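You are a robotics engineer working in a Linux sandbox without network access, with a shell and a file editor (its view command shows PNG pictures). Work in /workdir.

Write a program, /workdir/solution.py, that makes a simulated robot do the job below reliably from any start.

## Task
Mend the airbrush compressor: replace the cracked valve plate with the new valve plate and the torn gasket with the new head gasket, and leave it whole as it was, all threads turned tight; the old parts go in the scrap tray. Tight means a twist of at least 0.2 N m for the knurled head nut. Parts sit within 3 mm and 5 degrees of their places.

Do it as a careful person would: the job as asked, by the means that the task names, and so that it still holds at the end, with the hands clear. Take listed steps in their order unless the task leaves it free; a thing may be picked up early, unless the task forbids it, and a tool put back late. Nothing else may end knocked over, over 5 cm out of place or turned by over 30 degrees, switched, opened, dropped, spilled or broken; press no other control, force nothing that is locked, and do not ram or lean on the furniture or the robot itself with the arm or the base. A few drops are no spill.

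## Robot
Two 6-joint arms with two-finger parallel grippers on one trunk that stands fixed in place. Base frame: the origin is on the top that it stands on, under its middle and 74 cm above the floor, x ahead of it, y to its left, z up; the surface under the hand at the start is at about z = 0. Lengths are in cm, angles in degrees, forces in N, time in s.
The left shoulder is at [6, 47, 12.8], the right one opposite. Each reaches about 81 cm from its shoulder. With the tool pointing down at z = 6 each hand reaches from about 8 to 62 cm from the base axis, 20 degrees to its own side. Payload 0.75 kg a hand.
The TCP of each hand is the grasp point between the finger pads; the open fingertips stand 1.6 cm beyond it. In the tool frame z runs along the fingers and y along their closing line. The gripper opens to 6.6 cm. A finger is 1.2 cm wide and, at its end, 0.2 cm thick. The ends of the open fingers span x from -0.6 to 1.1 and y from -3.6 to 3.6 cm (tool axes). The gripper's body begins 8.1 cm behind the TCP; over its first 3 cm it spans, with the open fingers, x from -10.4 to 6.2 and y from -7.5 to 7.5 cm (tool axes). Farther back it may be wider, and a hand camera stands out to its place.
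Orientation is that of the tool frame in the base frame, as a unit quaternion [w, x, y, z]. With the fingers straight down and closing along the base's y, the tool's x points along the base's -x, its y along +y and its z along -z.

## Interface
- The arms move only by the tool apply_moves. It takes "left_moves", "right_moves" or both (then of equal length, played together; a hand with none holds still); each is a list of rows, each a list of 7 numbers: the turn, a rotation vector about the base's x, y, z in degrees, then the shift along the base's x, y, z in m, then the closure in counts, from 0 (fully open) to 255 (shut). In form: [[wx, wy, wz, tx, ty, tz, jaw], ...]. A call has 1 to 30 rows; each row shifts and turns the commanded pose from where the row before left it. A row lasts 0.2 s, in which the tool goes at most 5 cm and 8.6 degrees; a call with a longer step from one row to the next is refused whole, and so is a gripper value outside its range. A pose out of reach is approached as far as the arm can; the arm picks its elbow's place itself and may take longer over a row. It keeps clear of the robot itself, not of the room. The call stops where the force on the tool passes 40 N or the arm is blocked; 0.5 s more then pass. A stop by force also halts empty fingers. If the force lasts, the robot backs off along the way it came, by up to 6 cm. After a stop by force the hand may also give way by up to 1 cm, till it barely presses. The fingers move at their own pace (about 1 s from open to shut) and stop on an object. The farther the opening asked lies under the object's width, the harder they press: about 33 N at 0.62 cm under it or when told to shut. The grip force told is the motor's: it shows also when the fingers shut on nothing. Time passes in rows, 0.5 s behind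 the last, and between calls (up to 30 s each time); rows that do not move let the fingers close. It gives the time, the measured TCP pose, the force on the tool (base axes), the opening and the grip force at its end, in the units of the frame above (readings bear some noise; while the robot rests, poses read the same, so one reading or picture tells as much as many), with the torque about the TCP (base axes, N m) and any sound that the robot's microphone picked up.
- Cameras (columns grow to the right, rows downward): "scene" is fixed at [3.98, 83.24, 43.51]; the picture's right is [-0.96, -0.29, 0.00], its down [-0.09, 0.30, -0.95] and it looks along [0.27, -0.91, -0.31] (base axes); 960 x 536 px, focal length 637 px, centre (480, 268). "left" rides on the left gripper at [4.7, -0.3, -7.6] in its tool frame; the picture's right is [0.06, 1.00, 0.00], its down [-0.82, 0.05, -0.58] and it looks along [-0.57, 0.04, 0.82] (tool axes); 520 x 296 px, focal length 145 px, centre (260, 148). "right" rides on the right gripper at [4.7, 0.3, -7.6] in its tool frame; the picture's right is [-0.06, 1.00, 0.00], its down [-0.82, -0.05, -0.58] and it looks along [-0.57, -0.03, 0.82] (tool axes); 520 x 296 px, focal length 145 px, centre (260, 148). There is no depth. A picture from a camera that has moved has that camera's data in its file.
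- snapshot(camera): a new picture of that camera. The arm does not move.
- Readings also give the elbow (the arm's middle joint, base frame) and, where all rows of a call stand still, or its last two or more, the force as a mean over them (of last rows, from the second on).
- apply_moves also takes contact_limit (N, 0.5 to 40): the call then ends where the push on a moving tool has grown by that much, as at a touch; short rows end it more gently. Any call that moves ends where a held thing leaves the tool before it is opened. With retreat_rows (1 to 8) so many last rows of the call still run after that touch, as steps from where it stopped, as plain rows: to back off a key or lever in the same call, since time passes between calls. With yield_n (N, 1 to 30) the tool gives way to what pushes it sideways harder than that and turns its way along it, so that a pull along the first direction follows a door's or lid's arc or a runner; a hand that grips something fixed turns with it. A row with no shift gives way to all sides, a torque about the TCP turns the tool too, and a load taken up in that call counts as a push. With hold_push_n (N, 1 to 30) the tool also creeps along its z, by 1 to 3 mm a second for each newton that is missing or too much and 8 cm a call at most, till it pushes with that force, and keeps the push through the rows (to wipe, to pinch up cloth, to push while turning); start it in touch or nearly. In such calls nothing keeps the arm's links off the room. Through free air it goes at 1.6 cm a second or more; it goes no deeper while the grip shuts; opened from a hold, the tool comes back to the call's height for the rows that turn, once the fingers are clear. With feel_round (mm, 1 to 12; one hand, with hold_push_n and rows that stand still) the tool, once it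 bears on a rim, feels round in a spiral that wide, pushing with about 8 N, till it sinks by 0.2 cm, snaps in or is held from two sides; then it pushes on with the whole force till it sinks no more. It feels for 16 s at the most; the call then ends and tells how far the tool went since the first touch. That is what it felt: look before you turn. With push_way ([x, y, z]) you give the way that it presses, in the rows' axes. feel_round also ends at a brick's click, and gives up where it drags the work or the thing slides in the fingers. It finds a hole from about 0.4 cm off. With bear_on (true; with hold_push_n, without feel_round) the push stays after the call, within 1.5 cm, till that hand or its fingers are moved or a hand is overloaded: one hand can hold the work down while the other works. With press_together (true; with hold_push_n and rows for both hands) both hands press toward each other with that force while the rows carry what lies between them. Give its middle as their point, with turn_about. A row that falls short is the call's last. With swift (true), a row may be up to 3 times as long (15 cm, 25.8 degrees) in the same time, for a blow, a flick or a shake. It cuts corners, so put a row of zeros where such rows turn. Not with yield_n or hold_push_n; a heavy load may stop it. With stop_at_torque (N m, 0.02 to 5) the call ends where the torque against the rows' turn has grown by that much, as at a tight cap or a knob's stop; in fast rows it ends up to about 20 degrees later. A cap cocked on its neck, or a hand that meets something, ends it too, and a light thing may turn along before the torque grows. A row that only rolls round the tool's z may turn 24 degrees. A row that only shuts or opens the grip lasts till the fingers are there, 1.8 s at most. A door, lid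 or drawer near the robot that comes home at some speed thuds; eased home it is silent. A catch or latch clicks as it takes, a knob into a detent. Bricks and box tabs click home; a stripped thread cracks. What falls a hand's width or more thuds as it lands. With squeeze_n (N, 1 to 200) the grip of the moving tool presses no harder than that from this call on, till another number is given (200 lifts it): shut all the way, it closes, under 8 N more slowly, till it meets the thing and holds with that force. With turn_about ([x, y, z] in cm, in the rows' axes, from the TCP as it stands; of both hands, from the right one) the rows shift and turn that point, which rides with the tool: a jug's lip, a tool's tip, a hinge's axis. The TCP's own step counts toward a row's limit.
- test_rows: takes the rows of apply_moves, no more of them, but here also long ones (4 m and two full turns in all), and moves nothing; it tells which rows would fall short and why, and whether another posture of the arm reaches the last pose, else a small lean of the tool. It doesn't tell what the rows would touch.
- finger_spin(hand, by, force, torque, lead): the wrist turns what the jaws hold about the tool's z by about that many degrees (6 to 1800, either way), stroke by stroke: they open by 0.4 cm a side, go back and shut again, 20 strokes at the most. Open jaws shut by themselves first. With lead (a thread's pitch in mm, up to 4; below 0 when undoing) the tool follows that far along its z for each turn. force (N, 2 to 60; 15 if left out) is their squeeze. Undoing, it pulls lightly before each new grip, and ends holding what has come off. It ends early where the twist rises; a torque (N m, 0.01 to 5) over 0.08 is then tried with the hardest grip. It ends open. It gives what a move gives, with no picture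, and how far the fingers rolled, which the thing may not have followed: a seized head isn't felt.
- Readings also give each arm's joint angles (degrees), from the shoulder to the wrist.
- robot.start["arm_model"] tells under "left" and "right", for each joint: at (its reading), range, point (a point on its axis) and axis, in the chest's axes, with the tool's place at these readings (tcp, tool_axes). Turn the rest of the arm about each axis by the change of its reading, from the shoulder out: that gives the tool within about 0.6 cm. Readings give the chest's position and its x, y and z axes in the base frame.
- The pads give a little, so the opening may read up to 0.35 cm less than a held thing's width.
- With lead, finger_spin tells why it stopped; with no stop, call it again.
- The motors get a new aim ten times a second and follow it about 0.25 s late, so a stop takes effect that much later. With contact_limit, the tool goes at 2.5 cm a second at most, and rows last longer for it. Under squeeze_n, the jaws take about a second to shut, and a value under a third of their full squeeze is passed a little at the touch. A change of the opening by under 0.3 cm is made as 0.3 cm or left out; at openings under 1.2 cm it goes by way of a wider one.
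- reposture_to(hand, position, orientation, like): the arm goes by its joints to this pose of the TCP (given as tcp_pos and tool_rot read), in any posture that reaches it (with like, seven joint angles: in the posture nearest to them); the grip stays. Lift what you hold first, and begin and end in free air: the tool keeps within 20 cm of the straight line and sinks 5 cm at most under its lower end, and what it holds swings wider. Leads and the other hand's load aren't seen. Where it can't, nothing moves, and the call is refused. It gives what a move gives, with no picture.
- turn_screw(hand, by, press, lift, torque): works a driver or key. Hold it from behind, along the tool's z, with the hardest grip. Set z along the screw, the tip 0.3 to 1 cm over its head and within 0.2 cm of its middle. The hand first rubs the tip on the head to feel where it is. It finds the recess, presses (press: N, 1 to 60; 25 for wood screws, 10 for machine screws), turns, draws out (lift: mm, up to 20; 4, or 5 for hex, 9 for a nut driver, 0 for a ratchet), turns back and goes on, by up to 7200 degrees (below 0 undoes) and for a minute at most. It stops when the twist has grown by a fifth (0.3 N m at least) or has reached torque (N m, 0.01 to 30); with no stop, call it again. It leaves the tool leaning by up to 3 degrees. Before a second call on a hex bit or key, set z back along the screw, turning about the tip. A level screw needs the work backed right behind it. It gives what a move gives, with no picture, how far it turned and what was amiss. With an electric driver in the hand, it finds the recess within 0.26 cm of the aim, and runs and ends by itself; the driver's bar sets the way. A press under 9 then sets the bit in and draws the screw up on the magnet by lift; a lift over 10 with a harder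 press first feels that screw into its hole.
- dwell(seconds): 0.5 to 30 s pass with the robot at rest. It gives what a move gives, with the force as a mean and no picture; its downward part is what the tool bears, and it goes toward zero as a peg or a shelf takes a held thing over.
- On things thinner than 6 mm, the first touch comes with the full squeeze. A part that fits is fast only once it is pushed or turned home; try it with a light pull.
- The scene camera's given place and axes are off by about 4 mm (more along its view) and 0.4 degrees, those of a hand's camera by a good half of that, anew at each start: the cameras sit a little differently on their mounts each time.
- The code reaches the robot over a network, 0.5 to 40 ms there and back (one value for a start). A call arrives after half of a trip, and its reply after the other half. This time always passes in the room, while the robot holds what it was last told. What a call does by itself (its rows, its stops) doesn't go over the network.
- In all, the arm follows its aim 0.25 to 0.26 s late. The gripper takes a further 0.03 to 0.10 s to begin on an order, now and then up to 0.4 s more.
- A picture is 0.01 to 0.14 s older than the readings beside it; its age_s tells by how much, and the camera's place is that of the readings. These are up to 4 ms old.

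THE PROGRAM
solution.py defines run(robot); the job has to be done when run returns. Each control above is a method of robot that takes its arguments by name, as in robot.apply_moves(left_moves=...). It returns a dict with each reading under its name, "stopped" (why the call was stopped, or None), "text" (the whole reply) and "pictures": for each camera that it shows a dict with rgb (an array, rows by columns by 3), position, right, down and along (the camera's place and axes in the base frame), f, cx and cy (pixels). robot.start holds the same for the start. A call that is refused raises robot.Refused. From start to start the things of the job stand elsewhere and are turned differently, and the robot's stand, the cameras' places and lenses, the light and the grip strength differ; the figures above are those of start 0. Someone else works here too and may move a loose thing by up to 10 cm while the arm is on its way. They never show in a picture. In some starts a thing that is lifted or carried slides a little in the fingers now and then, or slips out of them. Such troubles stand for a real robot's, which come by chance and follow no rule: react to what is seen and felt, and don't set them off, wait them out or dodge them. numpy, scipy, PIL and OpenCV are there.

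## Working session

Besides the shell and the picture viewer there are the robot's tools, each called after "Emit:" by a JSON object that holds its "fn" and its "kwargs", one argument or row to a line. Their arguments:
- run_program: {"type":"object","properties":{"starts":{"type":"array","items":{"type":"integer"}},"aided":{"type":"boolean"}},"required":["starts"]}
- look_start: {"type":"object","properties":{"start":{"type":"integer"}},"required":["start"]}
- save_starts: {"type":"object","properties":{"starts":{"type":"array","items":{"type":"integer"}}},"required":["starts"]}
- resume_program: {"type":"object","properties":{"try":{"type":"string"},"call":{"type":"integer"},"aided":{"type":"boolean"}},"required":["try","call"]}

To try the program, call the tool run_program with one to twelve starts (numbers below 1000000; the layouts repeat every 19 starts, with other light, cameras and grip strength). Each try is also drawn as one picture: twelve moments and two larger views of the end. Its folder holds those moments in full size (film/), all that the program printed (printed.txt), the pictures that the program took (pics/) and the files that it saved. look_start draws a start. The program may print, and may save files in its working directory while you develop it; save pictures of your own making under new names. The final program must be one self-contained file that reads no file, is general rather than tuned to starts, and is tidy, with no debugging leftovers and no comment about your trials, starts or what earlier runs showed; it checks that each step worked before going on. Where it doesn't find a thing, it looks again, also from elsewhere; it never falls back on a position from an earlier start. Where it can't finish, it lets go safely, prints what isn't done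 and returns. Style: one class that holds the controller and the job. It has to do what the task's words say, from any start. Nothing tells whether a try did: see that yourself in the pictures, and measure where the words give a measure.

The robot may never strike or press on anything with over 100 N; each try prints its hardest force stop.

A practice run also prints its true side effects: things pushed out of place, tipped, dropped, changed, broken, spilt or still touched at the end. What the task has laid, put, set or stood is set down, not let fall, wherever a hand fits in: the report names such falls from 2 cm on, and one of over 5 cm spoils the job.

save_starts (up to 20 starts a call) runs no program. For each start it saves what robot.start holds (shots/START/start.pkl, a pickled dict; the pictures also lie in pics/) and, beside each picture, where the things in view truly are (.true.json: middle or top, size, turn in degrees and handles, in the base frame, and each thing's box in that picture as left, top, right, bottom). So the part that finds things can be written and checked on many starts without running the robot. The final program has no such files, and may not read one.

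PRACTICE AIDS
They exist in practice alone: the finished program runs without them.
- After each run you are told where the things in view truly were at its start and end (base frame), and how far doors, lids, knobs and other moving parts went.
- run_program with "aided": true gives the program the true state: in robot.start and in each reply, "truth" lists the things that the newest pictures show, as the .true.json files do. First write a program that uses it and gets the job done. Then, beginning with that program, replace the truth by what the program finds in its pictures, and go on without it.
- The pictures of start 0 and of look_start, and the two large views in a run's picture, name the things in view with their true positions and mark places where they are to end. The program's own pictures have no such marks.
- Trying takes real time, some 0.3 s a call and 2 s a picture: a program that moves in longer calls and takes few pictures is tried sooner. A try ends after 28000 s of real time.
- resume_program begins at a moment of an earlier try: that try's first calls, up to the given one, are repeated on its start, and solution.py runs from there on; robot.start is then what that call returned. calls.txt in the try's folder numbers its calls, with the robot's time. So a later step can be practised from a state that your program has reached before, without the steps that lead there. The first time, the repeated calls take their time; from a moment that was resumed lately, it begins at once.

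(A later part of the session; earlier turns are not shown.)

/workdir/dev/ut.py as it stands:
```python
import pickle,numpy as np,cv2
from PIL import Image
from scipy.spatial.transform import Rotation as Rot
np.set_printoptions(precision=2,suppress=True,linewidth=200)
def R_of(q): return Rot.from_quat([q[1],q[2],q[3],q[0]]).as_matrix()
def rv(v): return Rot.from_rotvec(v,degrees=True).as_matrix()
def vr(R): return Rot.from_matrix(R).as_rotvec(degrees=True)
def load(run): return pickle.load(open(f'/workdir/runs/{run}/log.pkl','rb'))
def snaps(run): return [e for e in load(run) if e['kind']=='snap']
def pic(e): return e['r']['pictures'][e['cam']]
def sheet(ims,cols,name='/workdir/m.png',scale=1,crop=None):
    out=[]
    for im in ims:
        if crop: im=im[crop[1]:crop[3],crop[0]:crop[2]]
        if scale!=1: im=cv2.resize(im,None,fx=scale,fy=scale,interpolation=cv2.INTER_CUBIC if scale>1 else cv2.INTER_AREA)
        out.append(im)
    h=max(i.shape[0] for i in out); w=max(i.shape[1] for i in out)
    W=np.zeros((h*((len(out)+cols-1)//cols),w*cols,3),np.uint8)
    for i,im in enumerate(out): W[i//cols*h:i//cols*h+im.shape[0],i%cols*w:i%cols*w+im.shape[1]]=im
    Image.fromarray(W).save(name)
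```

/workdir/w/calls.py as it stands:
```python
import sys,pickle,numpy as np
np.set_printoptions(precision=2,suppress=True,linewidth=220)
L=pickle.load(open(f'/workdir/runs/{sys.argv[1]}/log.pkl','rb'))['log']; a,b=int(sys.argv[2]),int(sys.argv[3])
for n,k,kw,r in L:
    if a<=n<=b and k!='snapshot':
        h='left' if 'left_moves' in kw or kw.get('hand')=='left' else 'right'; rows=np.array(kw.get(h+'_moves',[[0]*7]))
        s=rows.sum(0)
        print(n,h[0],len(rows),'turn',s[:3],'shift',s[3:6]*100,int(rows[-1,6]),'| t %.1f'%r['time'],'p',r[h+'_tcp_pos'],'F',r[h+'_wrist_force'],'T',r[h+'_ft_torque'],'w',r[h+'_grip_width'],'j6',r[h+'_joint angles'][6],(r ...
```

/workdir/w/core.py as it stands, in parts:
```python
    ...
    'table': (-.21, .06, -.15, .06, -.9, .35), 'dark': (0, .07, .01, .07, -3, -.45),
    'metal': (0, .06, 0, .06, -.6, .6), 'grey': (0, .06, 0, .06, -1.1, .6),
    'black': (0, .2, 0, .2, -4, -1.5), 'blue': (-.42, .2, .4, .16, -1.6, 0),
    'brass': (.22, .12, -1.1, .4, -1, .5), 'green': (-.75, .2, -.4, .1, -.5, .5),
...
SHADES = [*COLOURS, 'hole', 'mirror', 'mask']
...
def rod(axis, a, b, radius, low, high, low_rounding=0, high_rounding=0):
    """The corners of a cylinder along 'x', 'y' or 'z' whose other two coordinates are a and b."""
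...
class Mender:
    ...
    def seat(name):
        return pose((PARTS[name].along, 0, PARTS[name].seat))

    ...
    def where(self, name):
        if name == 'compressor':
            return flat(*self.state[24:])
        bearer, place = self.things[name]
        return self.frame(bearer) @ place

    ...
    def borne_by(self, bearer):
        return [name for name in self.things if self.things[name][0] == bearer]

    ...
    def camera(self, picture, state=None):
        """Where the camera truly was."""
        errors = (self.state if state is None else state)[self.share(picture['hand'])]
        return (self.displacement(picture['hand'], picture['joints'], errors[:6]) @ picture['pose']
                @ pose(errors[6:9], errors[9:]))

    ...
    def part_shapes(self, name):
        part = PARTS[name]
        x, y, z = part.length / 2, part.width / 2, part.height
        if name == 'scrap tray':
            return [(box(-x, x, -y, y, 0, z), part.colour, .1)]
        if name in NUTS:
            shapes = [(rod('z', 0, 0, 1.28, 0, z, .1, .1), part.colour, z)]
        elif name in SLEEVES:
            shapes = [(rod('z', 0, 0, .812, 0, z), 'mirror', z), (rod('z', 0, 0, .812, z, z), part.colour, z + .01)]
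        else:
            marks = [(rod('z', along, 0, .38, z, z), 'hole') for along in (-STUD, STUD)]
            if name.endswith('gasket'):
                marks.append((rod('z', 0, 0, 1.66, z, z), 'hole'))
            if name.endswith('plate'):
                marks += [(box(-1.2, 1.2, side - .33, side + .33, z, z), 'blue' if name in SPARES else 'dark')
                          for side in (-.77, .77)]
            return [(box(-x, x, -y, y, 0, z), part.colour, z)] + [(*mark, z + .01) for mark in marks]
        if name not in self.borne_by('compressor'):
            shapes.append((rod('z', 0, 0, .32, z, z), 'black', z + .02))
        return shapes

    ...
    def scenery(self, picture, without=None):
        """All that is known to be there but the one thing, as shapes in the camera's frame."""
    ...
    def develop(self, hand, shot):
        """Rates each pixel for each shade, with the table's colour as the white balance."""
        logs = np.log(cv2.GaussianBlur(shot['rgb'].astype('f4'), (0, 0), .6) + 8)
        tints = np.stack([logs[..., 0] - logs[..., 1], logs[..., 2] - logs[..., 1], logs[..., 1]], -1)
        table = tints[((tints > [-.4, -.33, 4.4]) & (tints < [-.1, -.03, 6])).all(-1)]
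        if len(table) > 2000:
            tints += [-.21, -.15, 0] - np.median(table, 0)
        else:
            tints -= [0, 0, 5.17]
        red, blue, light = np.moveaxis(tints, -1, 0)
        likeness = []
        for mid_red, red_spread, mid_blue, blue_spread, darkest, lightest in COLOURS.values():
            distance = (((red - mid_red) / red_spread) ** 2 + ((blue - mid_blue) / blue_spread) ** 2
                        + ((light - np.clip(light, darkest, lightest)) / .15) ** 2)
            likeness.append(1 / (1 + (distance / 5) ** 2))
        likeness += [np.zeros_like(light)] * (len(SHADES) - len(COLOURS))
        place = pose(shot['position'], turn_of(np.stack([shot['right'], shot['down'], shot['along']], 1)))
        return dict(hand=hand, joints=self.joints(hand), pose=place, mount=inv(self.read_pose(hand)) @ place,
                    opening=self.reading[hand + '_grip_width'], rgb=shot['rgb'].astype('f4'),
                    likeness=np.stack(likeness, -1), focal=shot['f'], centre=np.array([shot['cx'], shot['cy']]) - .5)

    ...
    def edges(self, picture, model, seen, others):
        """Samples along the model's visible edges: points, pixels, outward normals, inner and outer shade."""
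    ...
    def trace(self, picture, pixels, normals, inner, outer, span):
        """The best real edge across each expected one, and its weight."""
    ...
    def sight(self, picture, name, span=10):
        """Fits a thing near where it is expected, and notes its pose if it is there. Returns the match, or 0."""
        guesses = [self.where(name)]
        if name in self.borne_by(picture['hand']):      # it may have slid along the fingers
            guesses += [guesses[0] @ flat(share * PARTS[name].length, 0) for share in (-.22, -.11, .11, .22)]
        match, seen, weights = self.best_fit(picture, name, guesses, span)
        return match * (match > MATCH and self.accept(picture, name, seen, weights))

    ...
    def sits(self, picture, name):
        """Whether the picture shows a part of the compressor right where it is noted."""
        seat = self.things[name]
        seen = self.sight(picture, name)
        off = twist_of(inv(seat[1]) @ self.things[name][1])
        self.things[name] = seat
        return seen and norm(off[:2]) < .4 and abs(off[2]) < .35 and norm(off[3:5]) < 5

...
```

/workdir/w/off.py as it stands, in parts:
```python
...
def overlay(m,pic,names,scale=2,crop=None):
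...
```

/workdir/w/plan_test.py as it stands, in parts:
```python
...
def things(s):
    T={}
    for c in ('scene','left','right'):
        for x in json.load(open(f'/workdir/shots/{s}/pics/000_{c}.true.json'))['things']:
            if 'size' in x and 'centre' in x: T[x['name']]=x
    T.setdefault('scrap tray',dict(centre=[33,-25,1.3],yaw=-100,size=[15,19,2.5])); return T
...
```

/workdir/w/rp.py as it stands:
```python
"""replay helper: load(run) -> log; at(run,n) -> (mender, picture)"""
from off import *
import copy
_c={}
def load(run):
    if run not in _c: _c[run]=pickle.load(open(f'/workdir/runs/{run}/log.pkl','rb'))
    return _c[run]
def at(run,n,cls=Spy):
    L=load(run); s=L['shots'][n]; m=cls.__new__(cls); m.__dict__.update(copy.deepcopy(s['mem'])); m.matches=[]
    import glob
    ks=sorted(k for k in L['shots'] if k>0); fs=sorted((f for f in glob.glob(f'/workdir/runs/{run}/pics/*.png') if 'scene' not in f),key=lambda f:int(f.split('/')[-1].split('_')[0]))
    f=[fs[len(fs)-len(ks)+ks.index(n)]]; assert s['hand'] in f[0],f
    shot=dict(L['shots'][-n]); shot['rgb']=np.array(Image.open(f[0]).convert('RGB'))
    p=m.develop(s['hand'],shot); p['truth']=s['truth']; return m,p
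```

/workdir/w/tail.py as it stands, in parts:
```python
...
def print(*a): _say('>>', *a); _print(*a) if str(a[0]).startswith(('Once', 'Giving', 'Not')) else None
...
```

```bash
cd /workdir/w; python3 calls.py 021_start8 214 234 | cut -c1-170; python3 calls.py 021_start8 371 381 | cut -c1-170; python3 calls.py 021_start2 594 617 | cut -c1-170; cat > v1.py <<'E'
from rp import *
ims=[]
for run,n,names in (('021_start2',617,['head gasket']),('021_start2',621,['head gasket']),('021_start2',849,['second sleeve']),('021_start2',851,['second sleeve']),('021_start8',221,['first sleeve']),('021_start8',236,['first sleeve'])):
    m,p=at(run,n); ims.append(overlay(m,p,names,3,(160,70,380,250)))
sheet(ims,3)
E
python3 v1.py; grep -n "def sheet" -A12 /workdir/dev/ut.py
```

```text
215 l 2 turn [ 0.    0.   -0.19] shift [-0.06 -0.34 -1.  ] 131 | t 339.0 p [25.63, 2.74, 22.2] F [1.2, -1.1, 3.5] T [0.07, 0.06, -0.03] w 3.17 j6 0.4  
216 l 2 turn [0.57 0.42 0.  ] shift [-0.13  0.07 -1.  ] 131 | t 339.9 p [25.44, 2.85, 20.83] F [2.0, -4.3, 3.5] T [0.09, 0.01, -0.08] w 3.17 j6 0.5  
217 l 2 turn [0. 0. 0.] shift [ 0.    0.01 -0.43] 131 | t 340.8 p [25.45, 2.82, 20.29] F [3.4, -5.8, 3.0] T [0.1, 0.0, -0.06] w 3.17 j6 0.6  
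218 l 2 turn [0. 0. 0.] shift [-0.01  0.03 -0.19] 131 | t 341.8 p [25.44, 2.81, 20.14] F [2.3, -5.1, 4.0] T [0.14, 0.0, -0.08] w 3.17 j6 0.6  
219 l 2 turn [0. 0. 0.] shift [ 0.    0.04 -0.15] 131 | t 342.7 p [25.43, 2.8, 20.0] F [2.6, -5.0, 3.9] T [0.05, -0.01, -0.06] w 3.17 j6 0.6  
220 l 2 turn [0. 0. 0.] shift [ 0.    0.05 -0.15] 131 | t 343.6 p [25.41, 2.83, 19.8] F [2.5, -5.5, 3.4] T [0.07, -0.02, -0.05] w 3.17 j6 0.6  
222 l 2 turn [0. 0. 0.] shift [ 0.42  0.2  -0.91] 131 | t 344.8 p [25.41, 2.88, 18.61] F [2.5, -7.1, 2.2] T [0.07, -0.03, 0.1] w 3.17 j6 0.6  
223 l 2 turn [-0.33 -0.23  0.  ] shift [ 0.02  0.   -0.37] 131 | t 345.7 p [25.44, 2.78, 18.01] F [4.1, -10.8, 4.4] T [0.09, 0.05, 0.01] w 3.17 j6 0.6  
224 l 2 turn [0. 0. 0.] shift [-0.01  0.08 -0.15] 131 | t 346.6 p [25.43, 2.78, 18.0] F [4.2, -12.6, 3.7] T [0.04, 0.01, 0.11] w 3.18 j6 0.6  
225 l 2 turn [0. 0. 0.] shift [ 0.    0.08 -0.15] 131 | t 347.5 p [25.43, 2.8, 18.0] F [3.6, -10.6, 5.1] T [0.07, 0.05, 0.1] w 3.18 j6 0.6  
226 l 2 turn [0. 0. 0.] shift [ 0.    0.07 -0.15] 131 | t 348.4 p [25.39, 2.92, 17.88] F [3.5, -10.4, 5.2] T [0.09, -0.03, 0.06] w 3.17 j6 0.5  
227 l 2 turn [0. 0. 0.] shift [ 0.03 -0.02 -0.15] 131 | t 349.4 p [25.4, 2.92, 17.88] F [2.6, -7.3, 6.3] T [0.15, -0.01, 0.1] w 3.17 j6 0.5  
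228 l 2 turn [0. 0. 0.] shift [ 0.02 -0.02 -0.15] 131 | t 350.3 p [25.4, 2.94, 17.88] F [2.0, -8.5, 6.0] T [-0.01, 0.0, 0.04] w 3.15 j6 0.4  
229 l 2 turn [0. 0. 0.] shift [ 0.02 -0.03 -0.15] 131 | t 351.2 p [25.4, 2.95, 17.88] F [0.9, -5.7, 5.9] T [0.07, 0.04, 0.04] w 3.17 j6 0.4  
230 l 2 turn [0. 0. 0.] shift [ 0.02 -0.04 -0.15] 131 | t 352.1 p [25.41, 2.95, 17.87] F [1.6, -9.2, 9.7] T [0.19, 0.02, 0.1] w 3.15 j6 0.4  
231 l 1 turn [0. 0. 0.] shift [0.  0.  0.7] 131 | t 352.9 p [25.33, 3.27, 17.9] F [-3.2, 7.6, -4.5] T [-0.07, 0.03, 0.08] w 3.17 j6 0.4  
232 l 1 turn [0. 0. 0.] shift [0. 0. 0.] 255 | t 354.0 p [25.28, 3.38, 18.07] F [-4.6, 8.7, 0.4] T [-0.06, -0.06, 0.03] w 1.23 j6 0.2  
233 l 2 turn [0. 0. 0.] shift [0.  0.  0.7] 255 | t 354.9 p [25.18, 3.61, 18.44] F [-7.4, 15.1, -5.7] T [-0.09, -0.1, 0.01] w 1.0 j6 0.2  
234 l 1 turn [0. 0. 0.] shift [0. 0. 0.] 174 | t 355.8 p [25.37, 3.27, 18.52] F [-2.0, 5.3, -3.0] T [0.07, 0.06, 0.07] w 2.1 j6 0.2  
372 l 2 turn [0. 0. 0.] shift [ 0.05 -0.03 -1.  ] 0 | t 492.9 p [24.23, 0.03, 17.18] F [4.0, -13.0, 2.6] T [0.07, 0.07, 0.02] w 6.58 j6 -41.1  
373 l 2 turn [0. 0. 0.] shift [ 0.05 -0.05 -0.96] 0 | t 493.8 p [24.32, 0.06, 16.26] F [3.6, -12.2, 2.8] T [0.06, 0.05, 0.07] w 6.58 j6 -41.1  
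374 l 2 turn [0. 0. 0.] shift [-0.45 -0.23 -0.54] 0 | t 494.7 p [24.31, 0.04, 15.72] F [4.4, -11.2, 2.7] T [0.06, 0.07, -0.1] w 6.58 j6 -41.1  
375 l 2 turn [0. 0. 0.] shift [ 0.   -0.05 -0.3 ] 0 | t 495.6 p [24.33, 0.0, 15.64] F [4.0, -9.6, 1.9] T [0.08, 0.05, -0.05] w 6.58 j6 -41.0  
376 l 2 turn [ 0.    0.   -0.23] shift [-0.02 -0.02 -0.27] 0 | t 496.5 p [24.36, -0.05, 15.5] F [3.5, -7.6, 2.2] T [0.06, 0.08, -0.05] w 6.58 j6 -41.0  
377 l 2 turn [ 0.    0.   -0.23] shift [-0.04  0.02 -0.2 ] 0 | t 497.5 p [24.33, -0.03, 15.31] F [3.2, -8.1, 2.1] T [0.09, 0.01, 0.07] w 6.58 j6 -40.9  
378 l 2 turn [ 0.    0.   -0.24] shift [-0.02  0.   -0.15] 0 | t 498.4 p [24.3, 0.01, 15.14] F [4.3, -7.8, 2.5] T [0.08, 0.03, 0.05] w 6.58 j6 -40.9  
379 l 2 turn [ 0.    0.   -0.19] shift [ 0.   -0.02 -0.15] 0 | t 499.3 p [24.25, 0.03, 14.54] F [3.8, -10.3, 0.7] T [0.07, 0.06, 0.06] w 6.58 j6 -41.2  
380 l 1 turn [0. 0. 0.] shift [0. 0. 0.] 255 | t 500.7 p [24.24, 0.08, 14.56] F [3.5, -5.6, 0.4] T [-0.1, 0.0, 0.02] w 5.69 j6 -41.3  
381 l 3 turn [0. 0. 0.] shift [0. 0. 0.] 255 | t 501.9 p [24.25, 0.09, 14.53] F [2.5, -5.1, 0.8] T [-0.01, 0.02, 0.0] w 5.69 j6 -41.3  
595 l 2 turn [0. 0. 0.] shift [ 0.   0.  -0.7] 255 | t 738.3 p [26.39, -0.47, 18.46] F [7.6, -13.9, 4.0] T [0.07, -0.02, -0.07] w 5.67 j6 -62.1  
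596 l 2 turn [0. 0. 0.] shift [ 0.   0.  -0.7] 255 | t 739.3 p [26.42, -0.47, 17.95] F [6.1, -13.0, 3.4] T [0.09, -0.01, -0.05] w 5.67 j6 -62.2  
597 l 2 turn [0. 0. 0.] shift [ 0.   0.  -0.7] 255 | t 740.2 p [26.4, -0.48, 17.29] F [7.0, -12.5, 4.3] T [0.09, 0.01, -0.06] w 5.67 j6 -62.2  
598 l 2 turn [0. 0. 0.] shift [ 0.   0.  -0.7] 255 | t 741.2 p [26.41, -0.46, 16.49] F [7.6, -12.5, 2.4] T [0.11, -0.02, -0.02] w 5.67 j6 -62.2  
599 l 2 turn [0. 0. 0.] shift [ 0.   0.  -0.7] 255 | t 742.1 p [26.41, -0.43, 16.07] F [7.3, -13.0, 3.6] T [0.09, 0.05, -0.05] w 5.67 j6 -62.2  
600 l 2 turn [0. 0. 0.] shift [ 0.   0.  -0.7] 255 | t 743.0 p [26.42, -0.44, 15.42] F [6.8, -13.0, 4.1] T [0.13, -0.01, -0.07] w 5.67 j6 -62.3  
601 l 2 turn [0. 0. 0.] shift [ 0.   0.  -0.7] 255 | t 744.0 p [26.41, -0.44, 14.75] F [7.8, -12.8, 4.5] T [0.11, 0.0, -0.12] w 5.67 j6 -62.3  
602 l 2 turn [0. 0. 0.] shift [ 0.    0.   -0.54] 255 | t 744.9 p [26.41, -0.44, 14.29] F [7.3, -13.6, 4.3] T [0.1, -0.04, -0.05] w 5.67 j6 -62.4  
603 l 2 turn [0. 0. 0.] shift [ 0.    0.   -0.33] 255 | t 745.9 p [26.41, -0.42, 14.0] F [6.7, -12.2, 3.7] T [0.09, -0.01, -0.11] w 5.67 j6 -62.5  
604 l 2 turn [0. 0. 0.] shift [ 0.   0.  -0.2] 255 | t 746.8 p [26.4, -0.41, 13.84] F [7.2, -11.6, 3.7] T [0.1, -0.02, -0.11] w 5.67 j6 -62.5  
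605 l 2 turn [0. 0. 0.] shift [ 0.    0.   -0.15] 255 | t 747.8 p [26.42, -0.42, 13.7] F [6.9, -12.7, 3.4] T [0.13, -0.05, -0.09] w 5.67 j6 -62.5  
606 l 2 turn [0. 0. 0.] shift [-0.01  0.   -0.15] 255 | t 748.7 p [26.42, -0.42, 13.7] F [5.4, -8.3, 3.0] T [0.12, -0.02, -0.01] w 5.67 j6 -62.5  
607 l 2 turn [0. 0. 0.] shift [-0.01  0.   -0.15] 255 | t 749.6 p [26.42, -0.42, 13.64] F [6.0, -7.9, 3.2] T [0.1, 0.0, -0.11] w 5.67 j6 -62.5  
608 l 2 turn [0. 0. 0.] shift [-0.01  0.   -0.15] 255 | t 750.6 p [26.42, -0.42, 13.61] F [6.3, -8.3, 6.3] T [0.14, 0.1, -0.05] w 5.67 j6 -62.5  
609 l 2 turn [0. 0. 0.] shift [-0.01  0.   -0.15] 255 | t 751.5 p [26.42, -0.42, 13.61] F [6.1, -9.8, 7.7] T [0.32, 0.02, -0.07] w 5.67 j6 -62.5  
610 l 2 turn [0. 0. 0.] shift [-0.01  0.   -0.15] 255 | t 752.5 p [26.42, -0.41, 13.62] F [5.3, -9.1, 8.3] T [0.4, 0.06, -0.05] w 5.67 j6 -62.5  
611 l 2 turn [0. 0. 0.] shift [-0.01  0.   -0.15] 255 | t 753.4 p [26.42, -0.41, 13.62] F [5.3, -8.5, 8.7] T [0.37, 0.09, -0.07] w 5.67 j6 -62.5  
612 l 1 turn [0. 0. 0.] shift [0.  0.  0.7] 255 | t 754.2 p [26.42, -0.41, 13.62] F [-0.1, 1.3, -2.6] T [-0.17, -0.11, -0.14] w 5.67 j6 -62.6  
613 l 1 turn [0. 0. 0.] shift [0. 0. 0.] 0 | t 755.1 p [26.15, -0.13, 13.63] F [-0.5, 1.6, -0.6] T [-0.06, -0.13, -0.07] w 6.59 j6 -62.4  
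614 l 2 turn [0. 0. 0.] shift [0.  0.  0.7] 0 | t 756.1 p [26.15, -0.1, 14.11] F [-2.6, 5.9, -5.1] T [-0.08, -0.08, -0.1] w 6.59 j6 -62.4  
615 l 2 turn [0. 0. 0.] shift [ 0.   -0.03  0.7 ] 0 | t 757.0 p [26.16, -0.12, 14.91] F [-2.9, 7.8, -3.7] T [-0.08, -0.09, -0.08] w 6.59 j6 -62.3  
616 l 2 turn [0. 0. 0.] shift [ 0.   -0.02  0.7 ] 0 | t 758.0 p [26.15, -0.12, 15.47] F [-2.3, 8.0, -4.7] T [-0.09, -0.05, -0.07] w 6.59 j6 -62.3  
11:def sheet(ims,cols,name='/workdir/m.png',scale=1,crop=None):
12-    out=[]
13-    for im in ims:
14-        if crop: im=im[crop[1]:crop[3],crop[0]:crop[2]]
15-        if scale!=1: im=cv2.resize(im,None,fx=scale,fy=scale,interpolation=cv2.INTER_CUBIC if scale>1 else cv2.INTER_AREA)
16-        out.append(im)
17-    h=max(i.shape[0] for i in out); w=max(i.shape[1] for i in out)
18-    W=np.zeros((h*((len(out)+cols-1)//cols),w*cols,3),np.uint8)
19-    for i,im in enumerate(out): W[i//cols*h:i//cols*h+im.shape[0],i%cols*w:i%cols*w+im.shape[1]]=im
20-    Image.fromarray(W).save(name)
```

View /workdir/m.png

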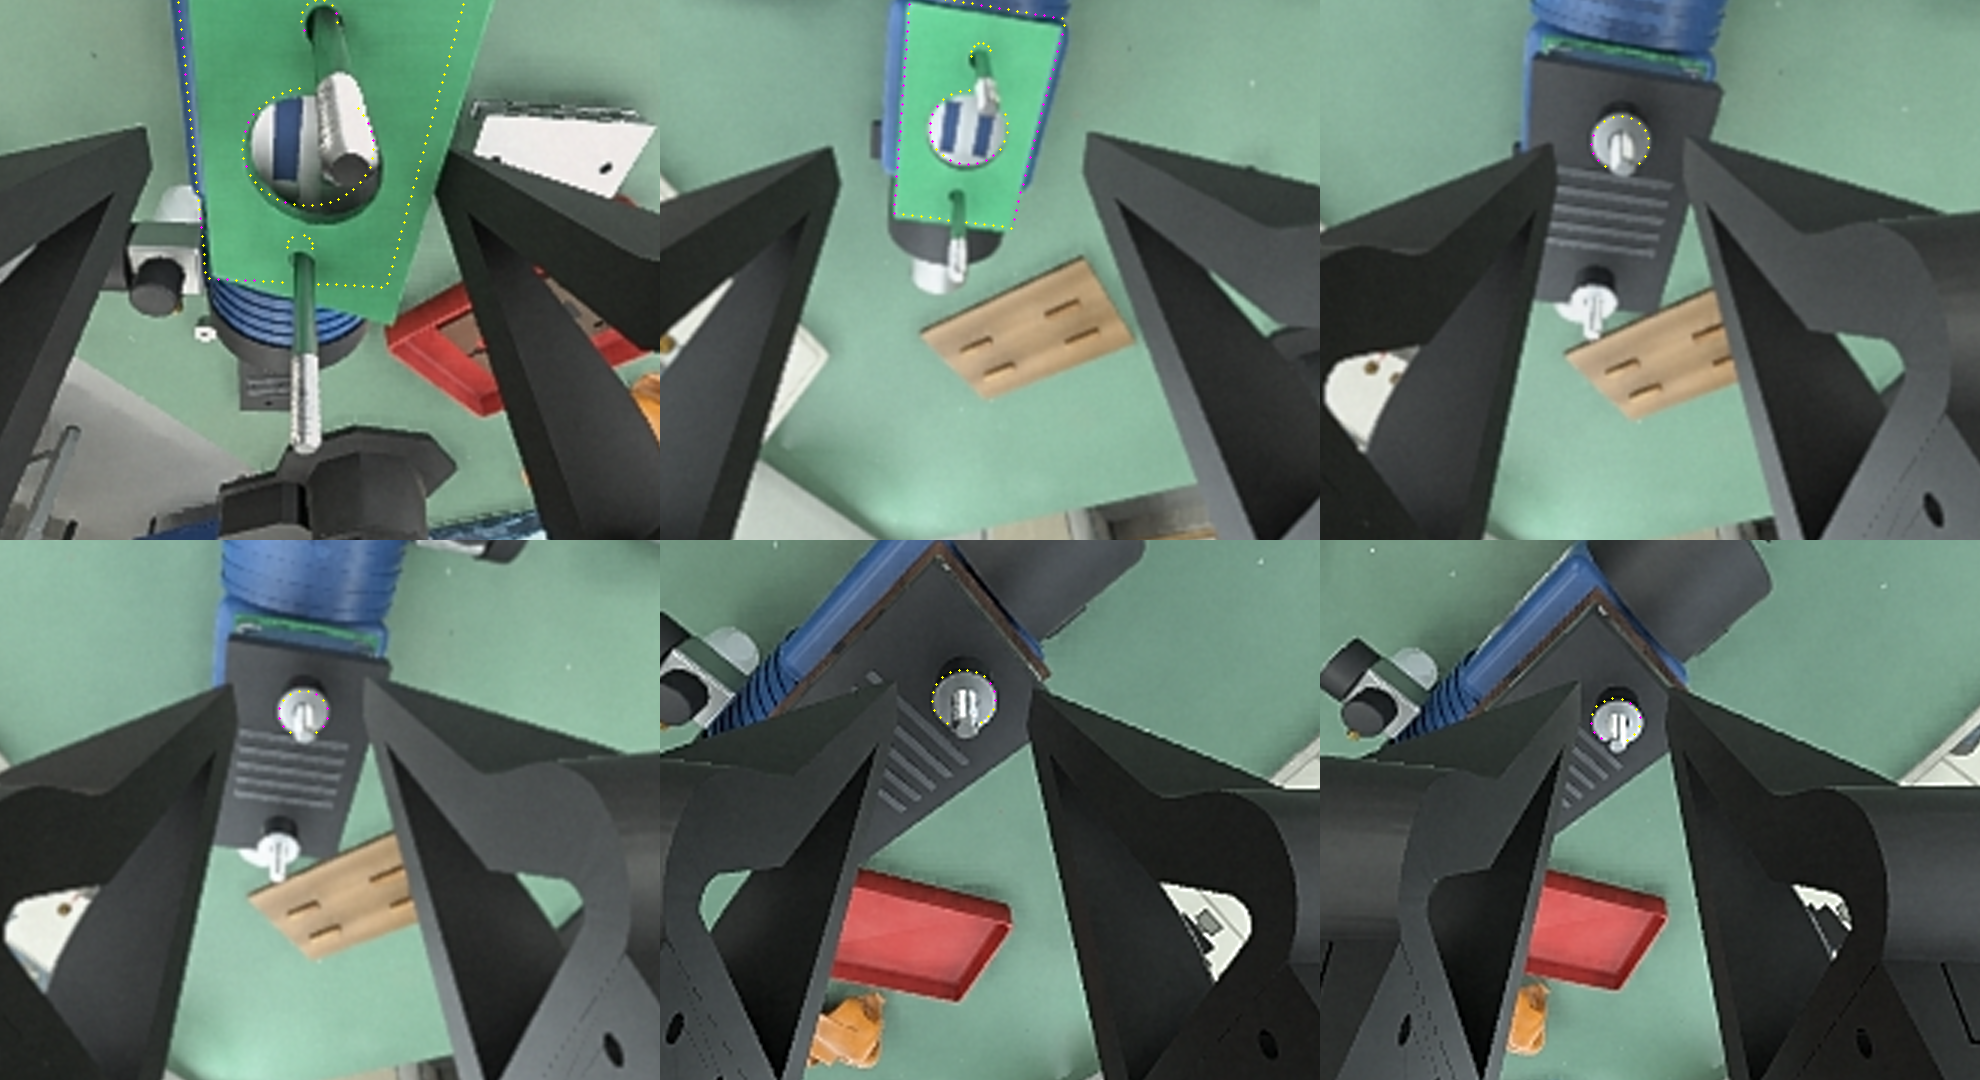

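```bash
cd /workdir/w; cat > v2.py <<'E'
from rp import *
import glob
for d in sorted(glob.glob('/workdir/runs/02[01]_*')):
    run=d.split('/')[-1]; L=load(run); out=[]; last=None
    marks={v[0]:k for k,v in L['marks'].items()}
    for n in sorted(k for k in L['shots'] if k>0):
        t=[t for t in L['shots'][n]['truth'] if t['name']=='airbrush compressor']
        if not t: continue
        v=np.r_[t[0]['centre'][:2],t[0]['yaw']]
        if last is None: last=v
        if norm(v[:2]-last[:2])>.25 or abs(v[2]-last[2])>1.1:
            out.append('s%d:%s'%(max(k for c,k in marks.items() if c<=n),v-last)); last=v
    print(run,*out[:8])
E
python3 v2.py; grep -h -E "sight [0-9]+ (first|second) sleeve compressor" ../runs/02[01]*/trace.txt | awk '{printf "%s ", $7}'; echo;  grep -h -E "sight [0-9]+ (first|second) nut compressor" ../runs/02[01]*/trace.txt | awk '{printf "%s ", $7}'; echo; grep -h -E "sight [0-9]+ (valve plate|head gasket|cylinder head|head cover) compressor" ../runs/02[01]*/trace.txt | awk '{printf "%s:%s ", $4,$7}'
```

```text
020_start0
020_start1
020_start14 s15:[ -2.5   4.9 -30. ]
020_start15
020_start18 s1:[  6.1  -5.3 -32. ]
020_start4 s1:[-0.3  0.1  2. ]
020_start7
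020_start9 s15:[ 1. -3.  4.] s15:[-1.   0.4 -8. ] s16:[ 0.  -0.4  0. ]
021_start10 s15:[ 0.6  0.1 -1. ] s16:[  5.1  -3.7 134. ]
021_start11 s15:[ 0.4 -3.6  5. ] s16:[ 2.8  0.6 19. ]
021_start13 s15:[-0.5  0.7 -3. ]
021_start2
021_start3 s16:[ 0.8 -0.3  6. ]
021_start5
021_start6
021_start8
0.46 0.51 0.57 0.46 0.37 0.56 0.4 0.45 0.53 0.57 0.42 0.5 0.56 0.57 0.48 0.36 0.45 0.36 0.44 0.48 0.49 0.51 0.54 0.45 0.51 0.44 0.45 
0.47 0.51 0.43 0.43 0.49 0.62 0.5 0.43 0.56 0.51 0.53 0.56 0.0 0.0 0.0 0.0 0.0 0.0 0.0 0.0 0.0 0.0 0.0 0.0 0.61 0.54 0.5 0.54 0.58 0.65 0.58 0.63 0.7 0.65 0.72 0.53 0.68 0.55 0.59 0.71 0.71 0.6 0.62 0.61 0.61 0.57 0.54 0.62 0.62 0.56 0.61 0.57 0.64 0.62 0.63 0.63 0.6 0.66 0.6 
plate:0.72 gasket:0.61 head:0.77 cover:0.72 plate:0.66 gasket:0.66 head:0.76 cover:0.8 plate:0.74 gasket:0.68 head:0.77 cover:0.77 cover:0.56 cover:0.75 plate:0.72 gasket:0.69 plate:0.72 gasket:0.67 head:0.77 cover:0.74 plate:0.84 gasket:0.75 head:0.83 cover:0.75 plate:0.79 gasket:0.7 head:0.77 cover:0.75 plate:0.75 gasket:0.76 head:0.83 cover:0.83 plate:0.79 gasket:0.58 gasket:0.72 head:0.79 cover:0.84 plate:0.81 gasket:0.67 head:0.78 cover:0.76 plate:0.82 gasket:0.69 head:0.75 cover:0.77 plate:0.78 gasket:0.63 head:0.79 cover:0.77 plate:0.8 gasket:0.76 head:0.79 cover:0.78 
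```

```bash
cd /workdir/w; cat > v3.py <<'E'
from rp import *
import glob,re
# sleeve/nut matches on the compressor, with the part there and (from the last look before it is fitted) not there
core.MATCH=0.0
for d in sorted(glob.glob('/workdir/runs/02[01]_*')):
    run=d.split('/')[-1]; L=load(run); mk=L['marks']
    if 16 not in mk: continue
    out=[]
    for step,name in ((12,'first sleeve'),(12,'second sleeve'),(13,'second sleeve'),(14,'first nut'),(14,'second nut'),(15,'second nut')):
        n=max(k for k in L['shots'] if 0<k<=mk[step+1][0]); m,p=at(run,n); m.sight(p,'compressor')
        m.things[name]=('compressor',m.seat(name)); m.matches=[]; r=m.sits(p,name); out.append('%.2f%s'%(max(m.matches),'!' if r else ''))
    print(run,*out)
E
python3 v3.py
```

```text
020_start0 0.09 0.19 0.00 0.19 0.13 0.14
020_start14 0.26! 0.11 0.20 0.00 0.13 0.10
020_start15 0.03 0.20 0.00 0.16 0.12 0.00
020_start9 0.08 0.39 0.00 0.10 0.18 0.08!
021_start10 0.12 0.23 0.00 0.14 0.26 0.17
021_start11 0.08 0.24 0.00 0.00 0.18 0.11
021_start13 0.32! 0.07 0.15 0.00 0.16 0.00
021_start2 0.38 0.08 0.00 0.13 0.13 0.10
021_start3 0.07 0.19 0.00 0.00 0.14 0.15
021_start5 0.12 0.24 0.00 0.11 0.13 0.10
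021_start6 0.31 0.09 0.00 0.00 0.16 0.00
021_start8 0.11 0.24! 0.00 0.32 0.14 0.00
```

```bash
cd /workdir/w; cat > v4.py <<'E'
from rp import *
import glob,re
core.MATCH=0.2
ims=[]
for run,n,name in (('021_start2',849,'second sleeve'),('021_start3',836,'first sleeve'),('021_start3',838,'first sleeve'),('021_start8',236,'first sleeve')):
    m,p=at(run,n); m.sight(p,'compressor'); print(m.sight(p,name))
    P=m.where(name); model=[(c,s,l+P[2,3]) for c,s,l in m.part_shapes(name)]
    pts,px,nn,i,o=m.edges(p,model,inv(m.camera(p))@P,m.scenery(p,name))
    f,w=m.trace(p,px,nn,i,o,1.5); print([SHADES[k][0] for k in o]); print(w); print(((px-f)*nn).sum(1))
    c=px.mean(0).round().astype(int)
    ims.append(overlay(m,p,[name],8,(c[0]-25,c[1]-25,c[0]+25,c[1]+25)))
    for s in ('grey','dark'):
        im=(p['likeness'][c[1]-25:c[1]+25,c[0]-25:c[0]+25,SHADES.index(s)]*255).astype('u1'); ims.append(cv2.resize(np.dstack([im]*3),None,fx=8,fy=8,interpolation=0))
sheet(ims,6,scale=.75)
E
python3 v4.py
```

```text
0.35689859831581194
['d', 'd', 'd', 'd', 'd', 'd', 'd', 'd', 'm', 'm', 'm', 'm', 'm', 'm', 'd', 'd']
[0.19 0.19 0.26 0.74 0.73 0.74 0.74 0.73 0.16 0.17 0.6  0.46 0.9  0.33 0.17 0.2 ]
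[-0.21 -0.12 -0.22  0.07 -0.08 -0.04  0.01 -0.13 -0.03  0.01  0.1  -0.23  0.01 -0.01 -0.02 -0.24]
0.3580952797162432
['d', 'd', 'd', 'd', 'd', 'd', 'd', 'd', 'd', 'm', 'm', 'm', 'm', 'm', 'm', 'd']
[0.77 0.78 0.77 0.78 0.47 0.5  0.47 0.35 0.37 0.29 0.76 0.22 0.22 0.16 0.17 0.76]
[-0.08  0.01 -0.01 -0.5  -0.05 -0.14 -0.38 -0.09  0.21 -0.08 -0.28 -0.16 -0.08 -0.05 -0.11 -0.08]
0.415027828215801
['d', 'd', 'd', 'd', 'd', 'd', 'd', 'm', 'm', 'm', 'm', 'm', 'd']
[0.77 0.77 0.78 0.74 0.73 0.67 0.63 0.19 0.68 0.29 0.18 0.16 0.77]
[-0.17 -0.14 -0.01 -0.28 -0.05 -0.15 -0.02 -0.07 -0.14 -0.19  0.   -0.01 -0.1 ]
0.5088212118569494
['d', 'd', 'd', 'd', 'd', 'd', 'm', 'm', 'm', 'm', 'm', 'm', 'd']
[0.78 0.78 0.78 0.74 0.73 0.7  0.16 1.   0.97 0.95 0.34 0.16 0.78]
[-0.13 -0.08 -0.05 -0.02 -0.27 -0.07 -0.04  0.04  0.04 -0.12 -0.17 -0.16  0.  ]
```

View /workdir/m.png

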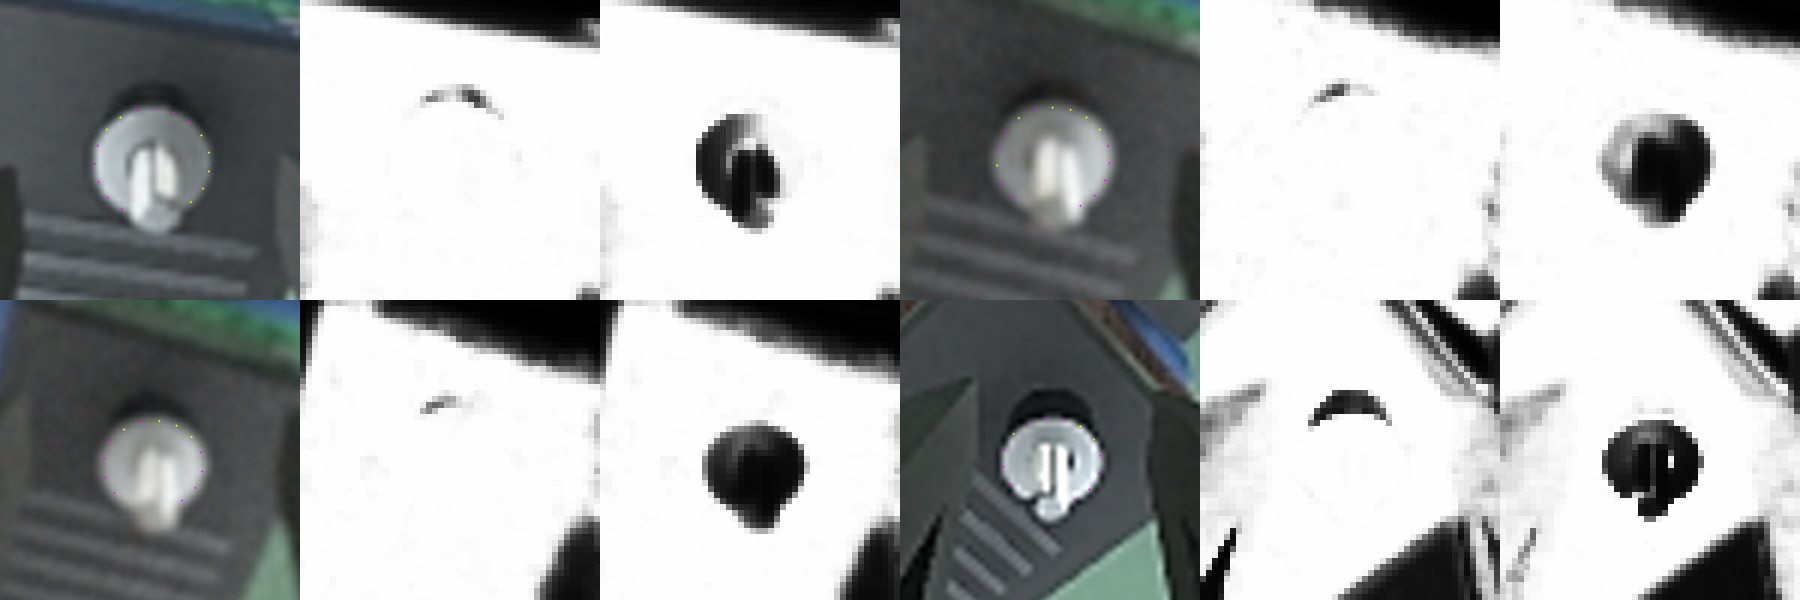

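```bash
cd /workdir/w; cp core.py core_021.py; python3 - <<'E'
s=open('core.py').read()
s=s.replace("""    'metal': (0, .06, 0, .06, -.6, .6), 'grey': (0, .06, 0, .06, -1.1, .6),
""","""    'metal': (0, .06, 0, .06, -.6, .6), 'grey': (0, .06, 0, .06, -1.1, .6), 'light': (0, .06, 0, .06, -.2, .7),
""")
s=s.replace("""            shapes = [(rod('z', 0, 0, .812, 0, z), 'mirror', z), (rod('z', 0, 0, .812, z, z), part.colour, z + .01)]
""","""            top = 'light' if name in self.borne_by('compressor') else part.colour     # against the dark cover
            shapes = [(rod('z', 0, 0, .812, 0, z), 'mirror', z), (rod('z', 0, 0, .812, z, z), top, z + .01)]
""")
open('core.py','w').write(s)
E
cat > v3.py <<'E'
from rp import *
import glob,re
core.MATCH=0.0
for d in sorted(glob.glob('/workdir/runs/02[01]_*')):
    run=d.split('/')[-1]; L=load(run); mk=L['marks']
    if 16 not in mk: continue
    out=[]
    for step,name in ((12,'first sleeve'),(12,'second sleeve'),(13,'second sleeve'),(13,'first sleeve'),(14,'second sleeve'),(14,'first sleeve')):
        n=max(k for k in L['shots'] if 0<k<=mk[step+1][0]); m,p=at(run,n); m.sight(p,'compressor')
        m.things[name]=('compressor',m.seat(name)); m.matches=[]; r=m.sits(p,name); out.append('%.2f%s'%(max(m.matches),'!' if r else ' '))
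    print(run.ljust(12),*out)
E
python3 v3.py
```

```text
020_start0   0.16  0.23  0.00  0.78! 0.76! 0.62!
020_start14  0.30! 0.14  0.22  0.78! 0.77! 0.00 
020_start15  0.16  0.19  0.00  0.73! 0.79! 0.85!
020_start9   0.09  0.21  0.00  0.77! 0.76! 0.84!
021_start10  0.18  0.23  0.00  0.73! 0.77! 0.87!
021_start11  0.11  0.25  0.00  0.78! 0.74! 0.00 
021_start13  0.41! 0.17  0.22  0.77! 0.76! 0.00 
021_start2   0.46  0.13  0.00  0.79! 0.77! 0.52!
021_start3   0.11  0.18! 0.00  0.73! 0.77! 0.00 
021_start5   0.19  0.24! 0.00  0.79! 0.78! 0.49!
021_start6   0.40  0.17  0.00  0.78! 0.74! 0.00 
021_start8   0.16  0.23! 0.00  0.74! 0.78! 0.70!
```

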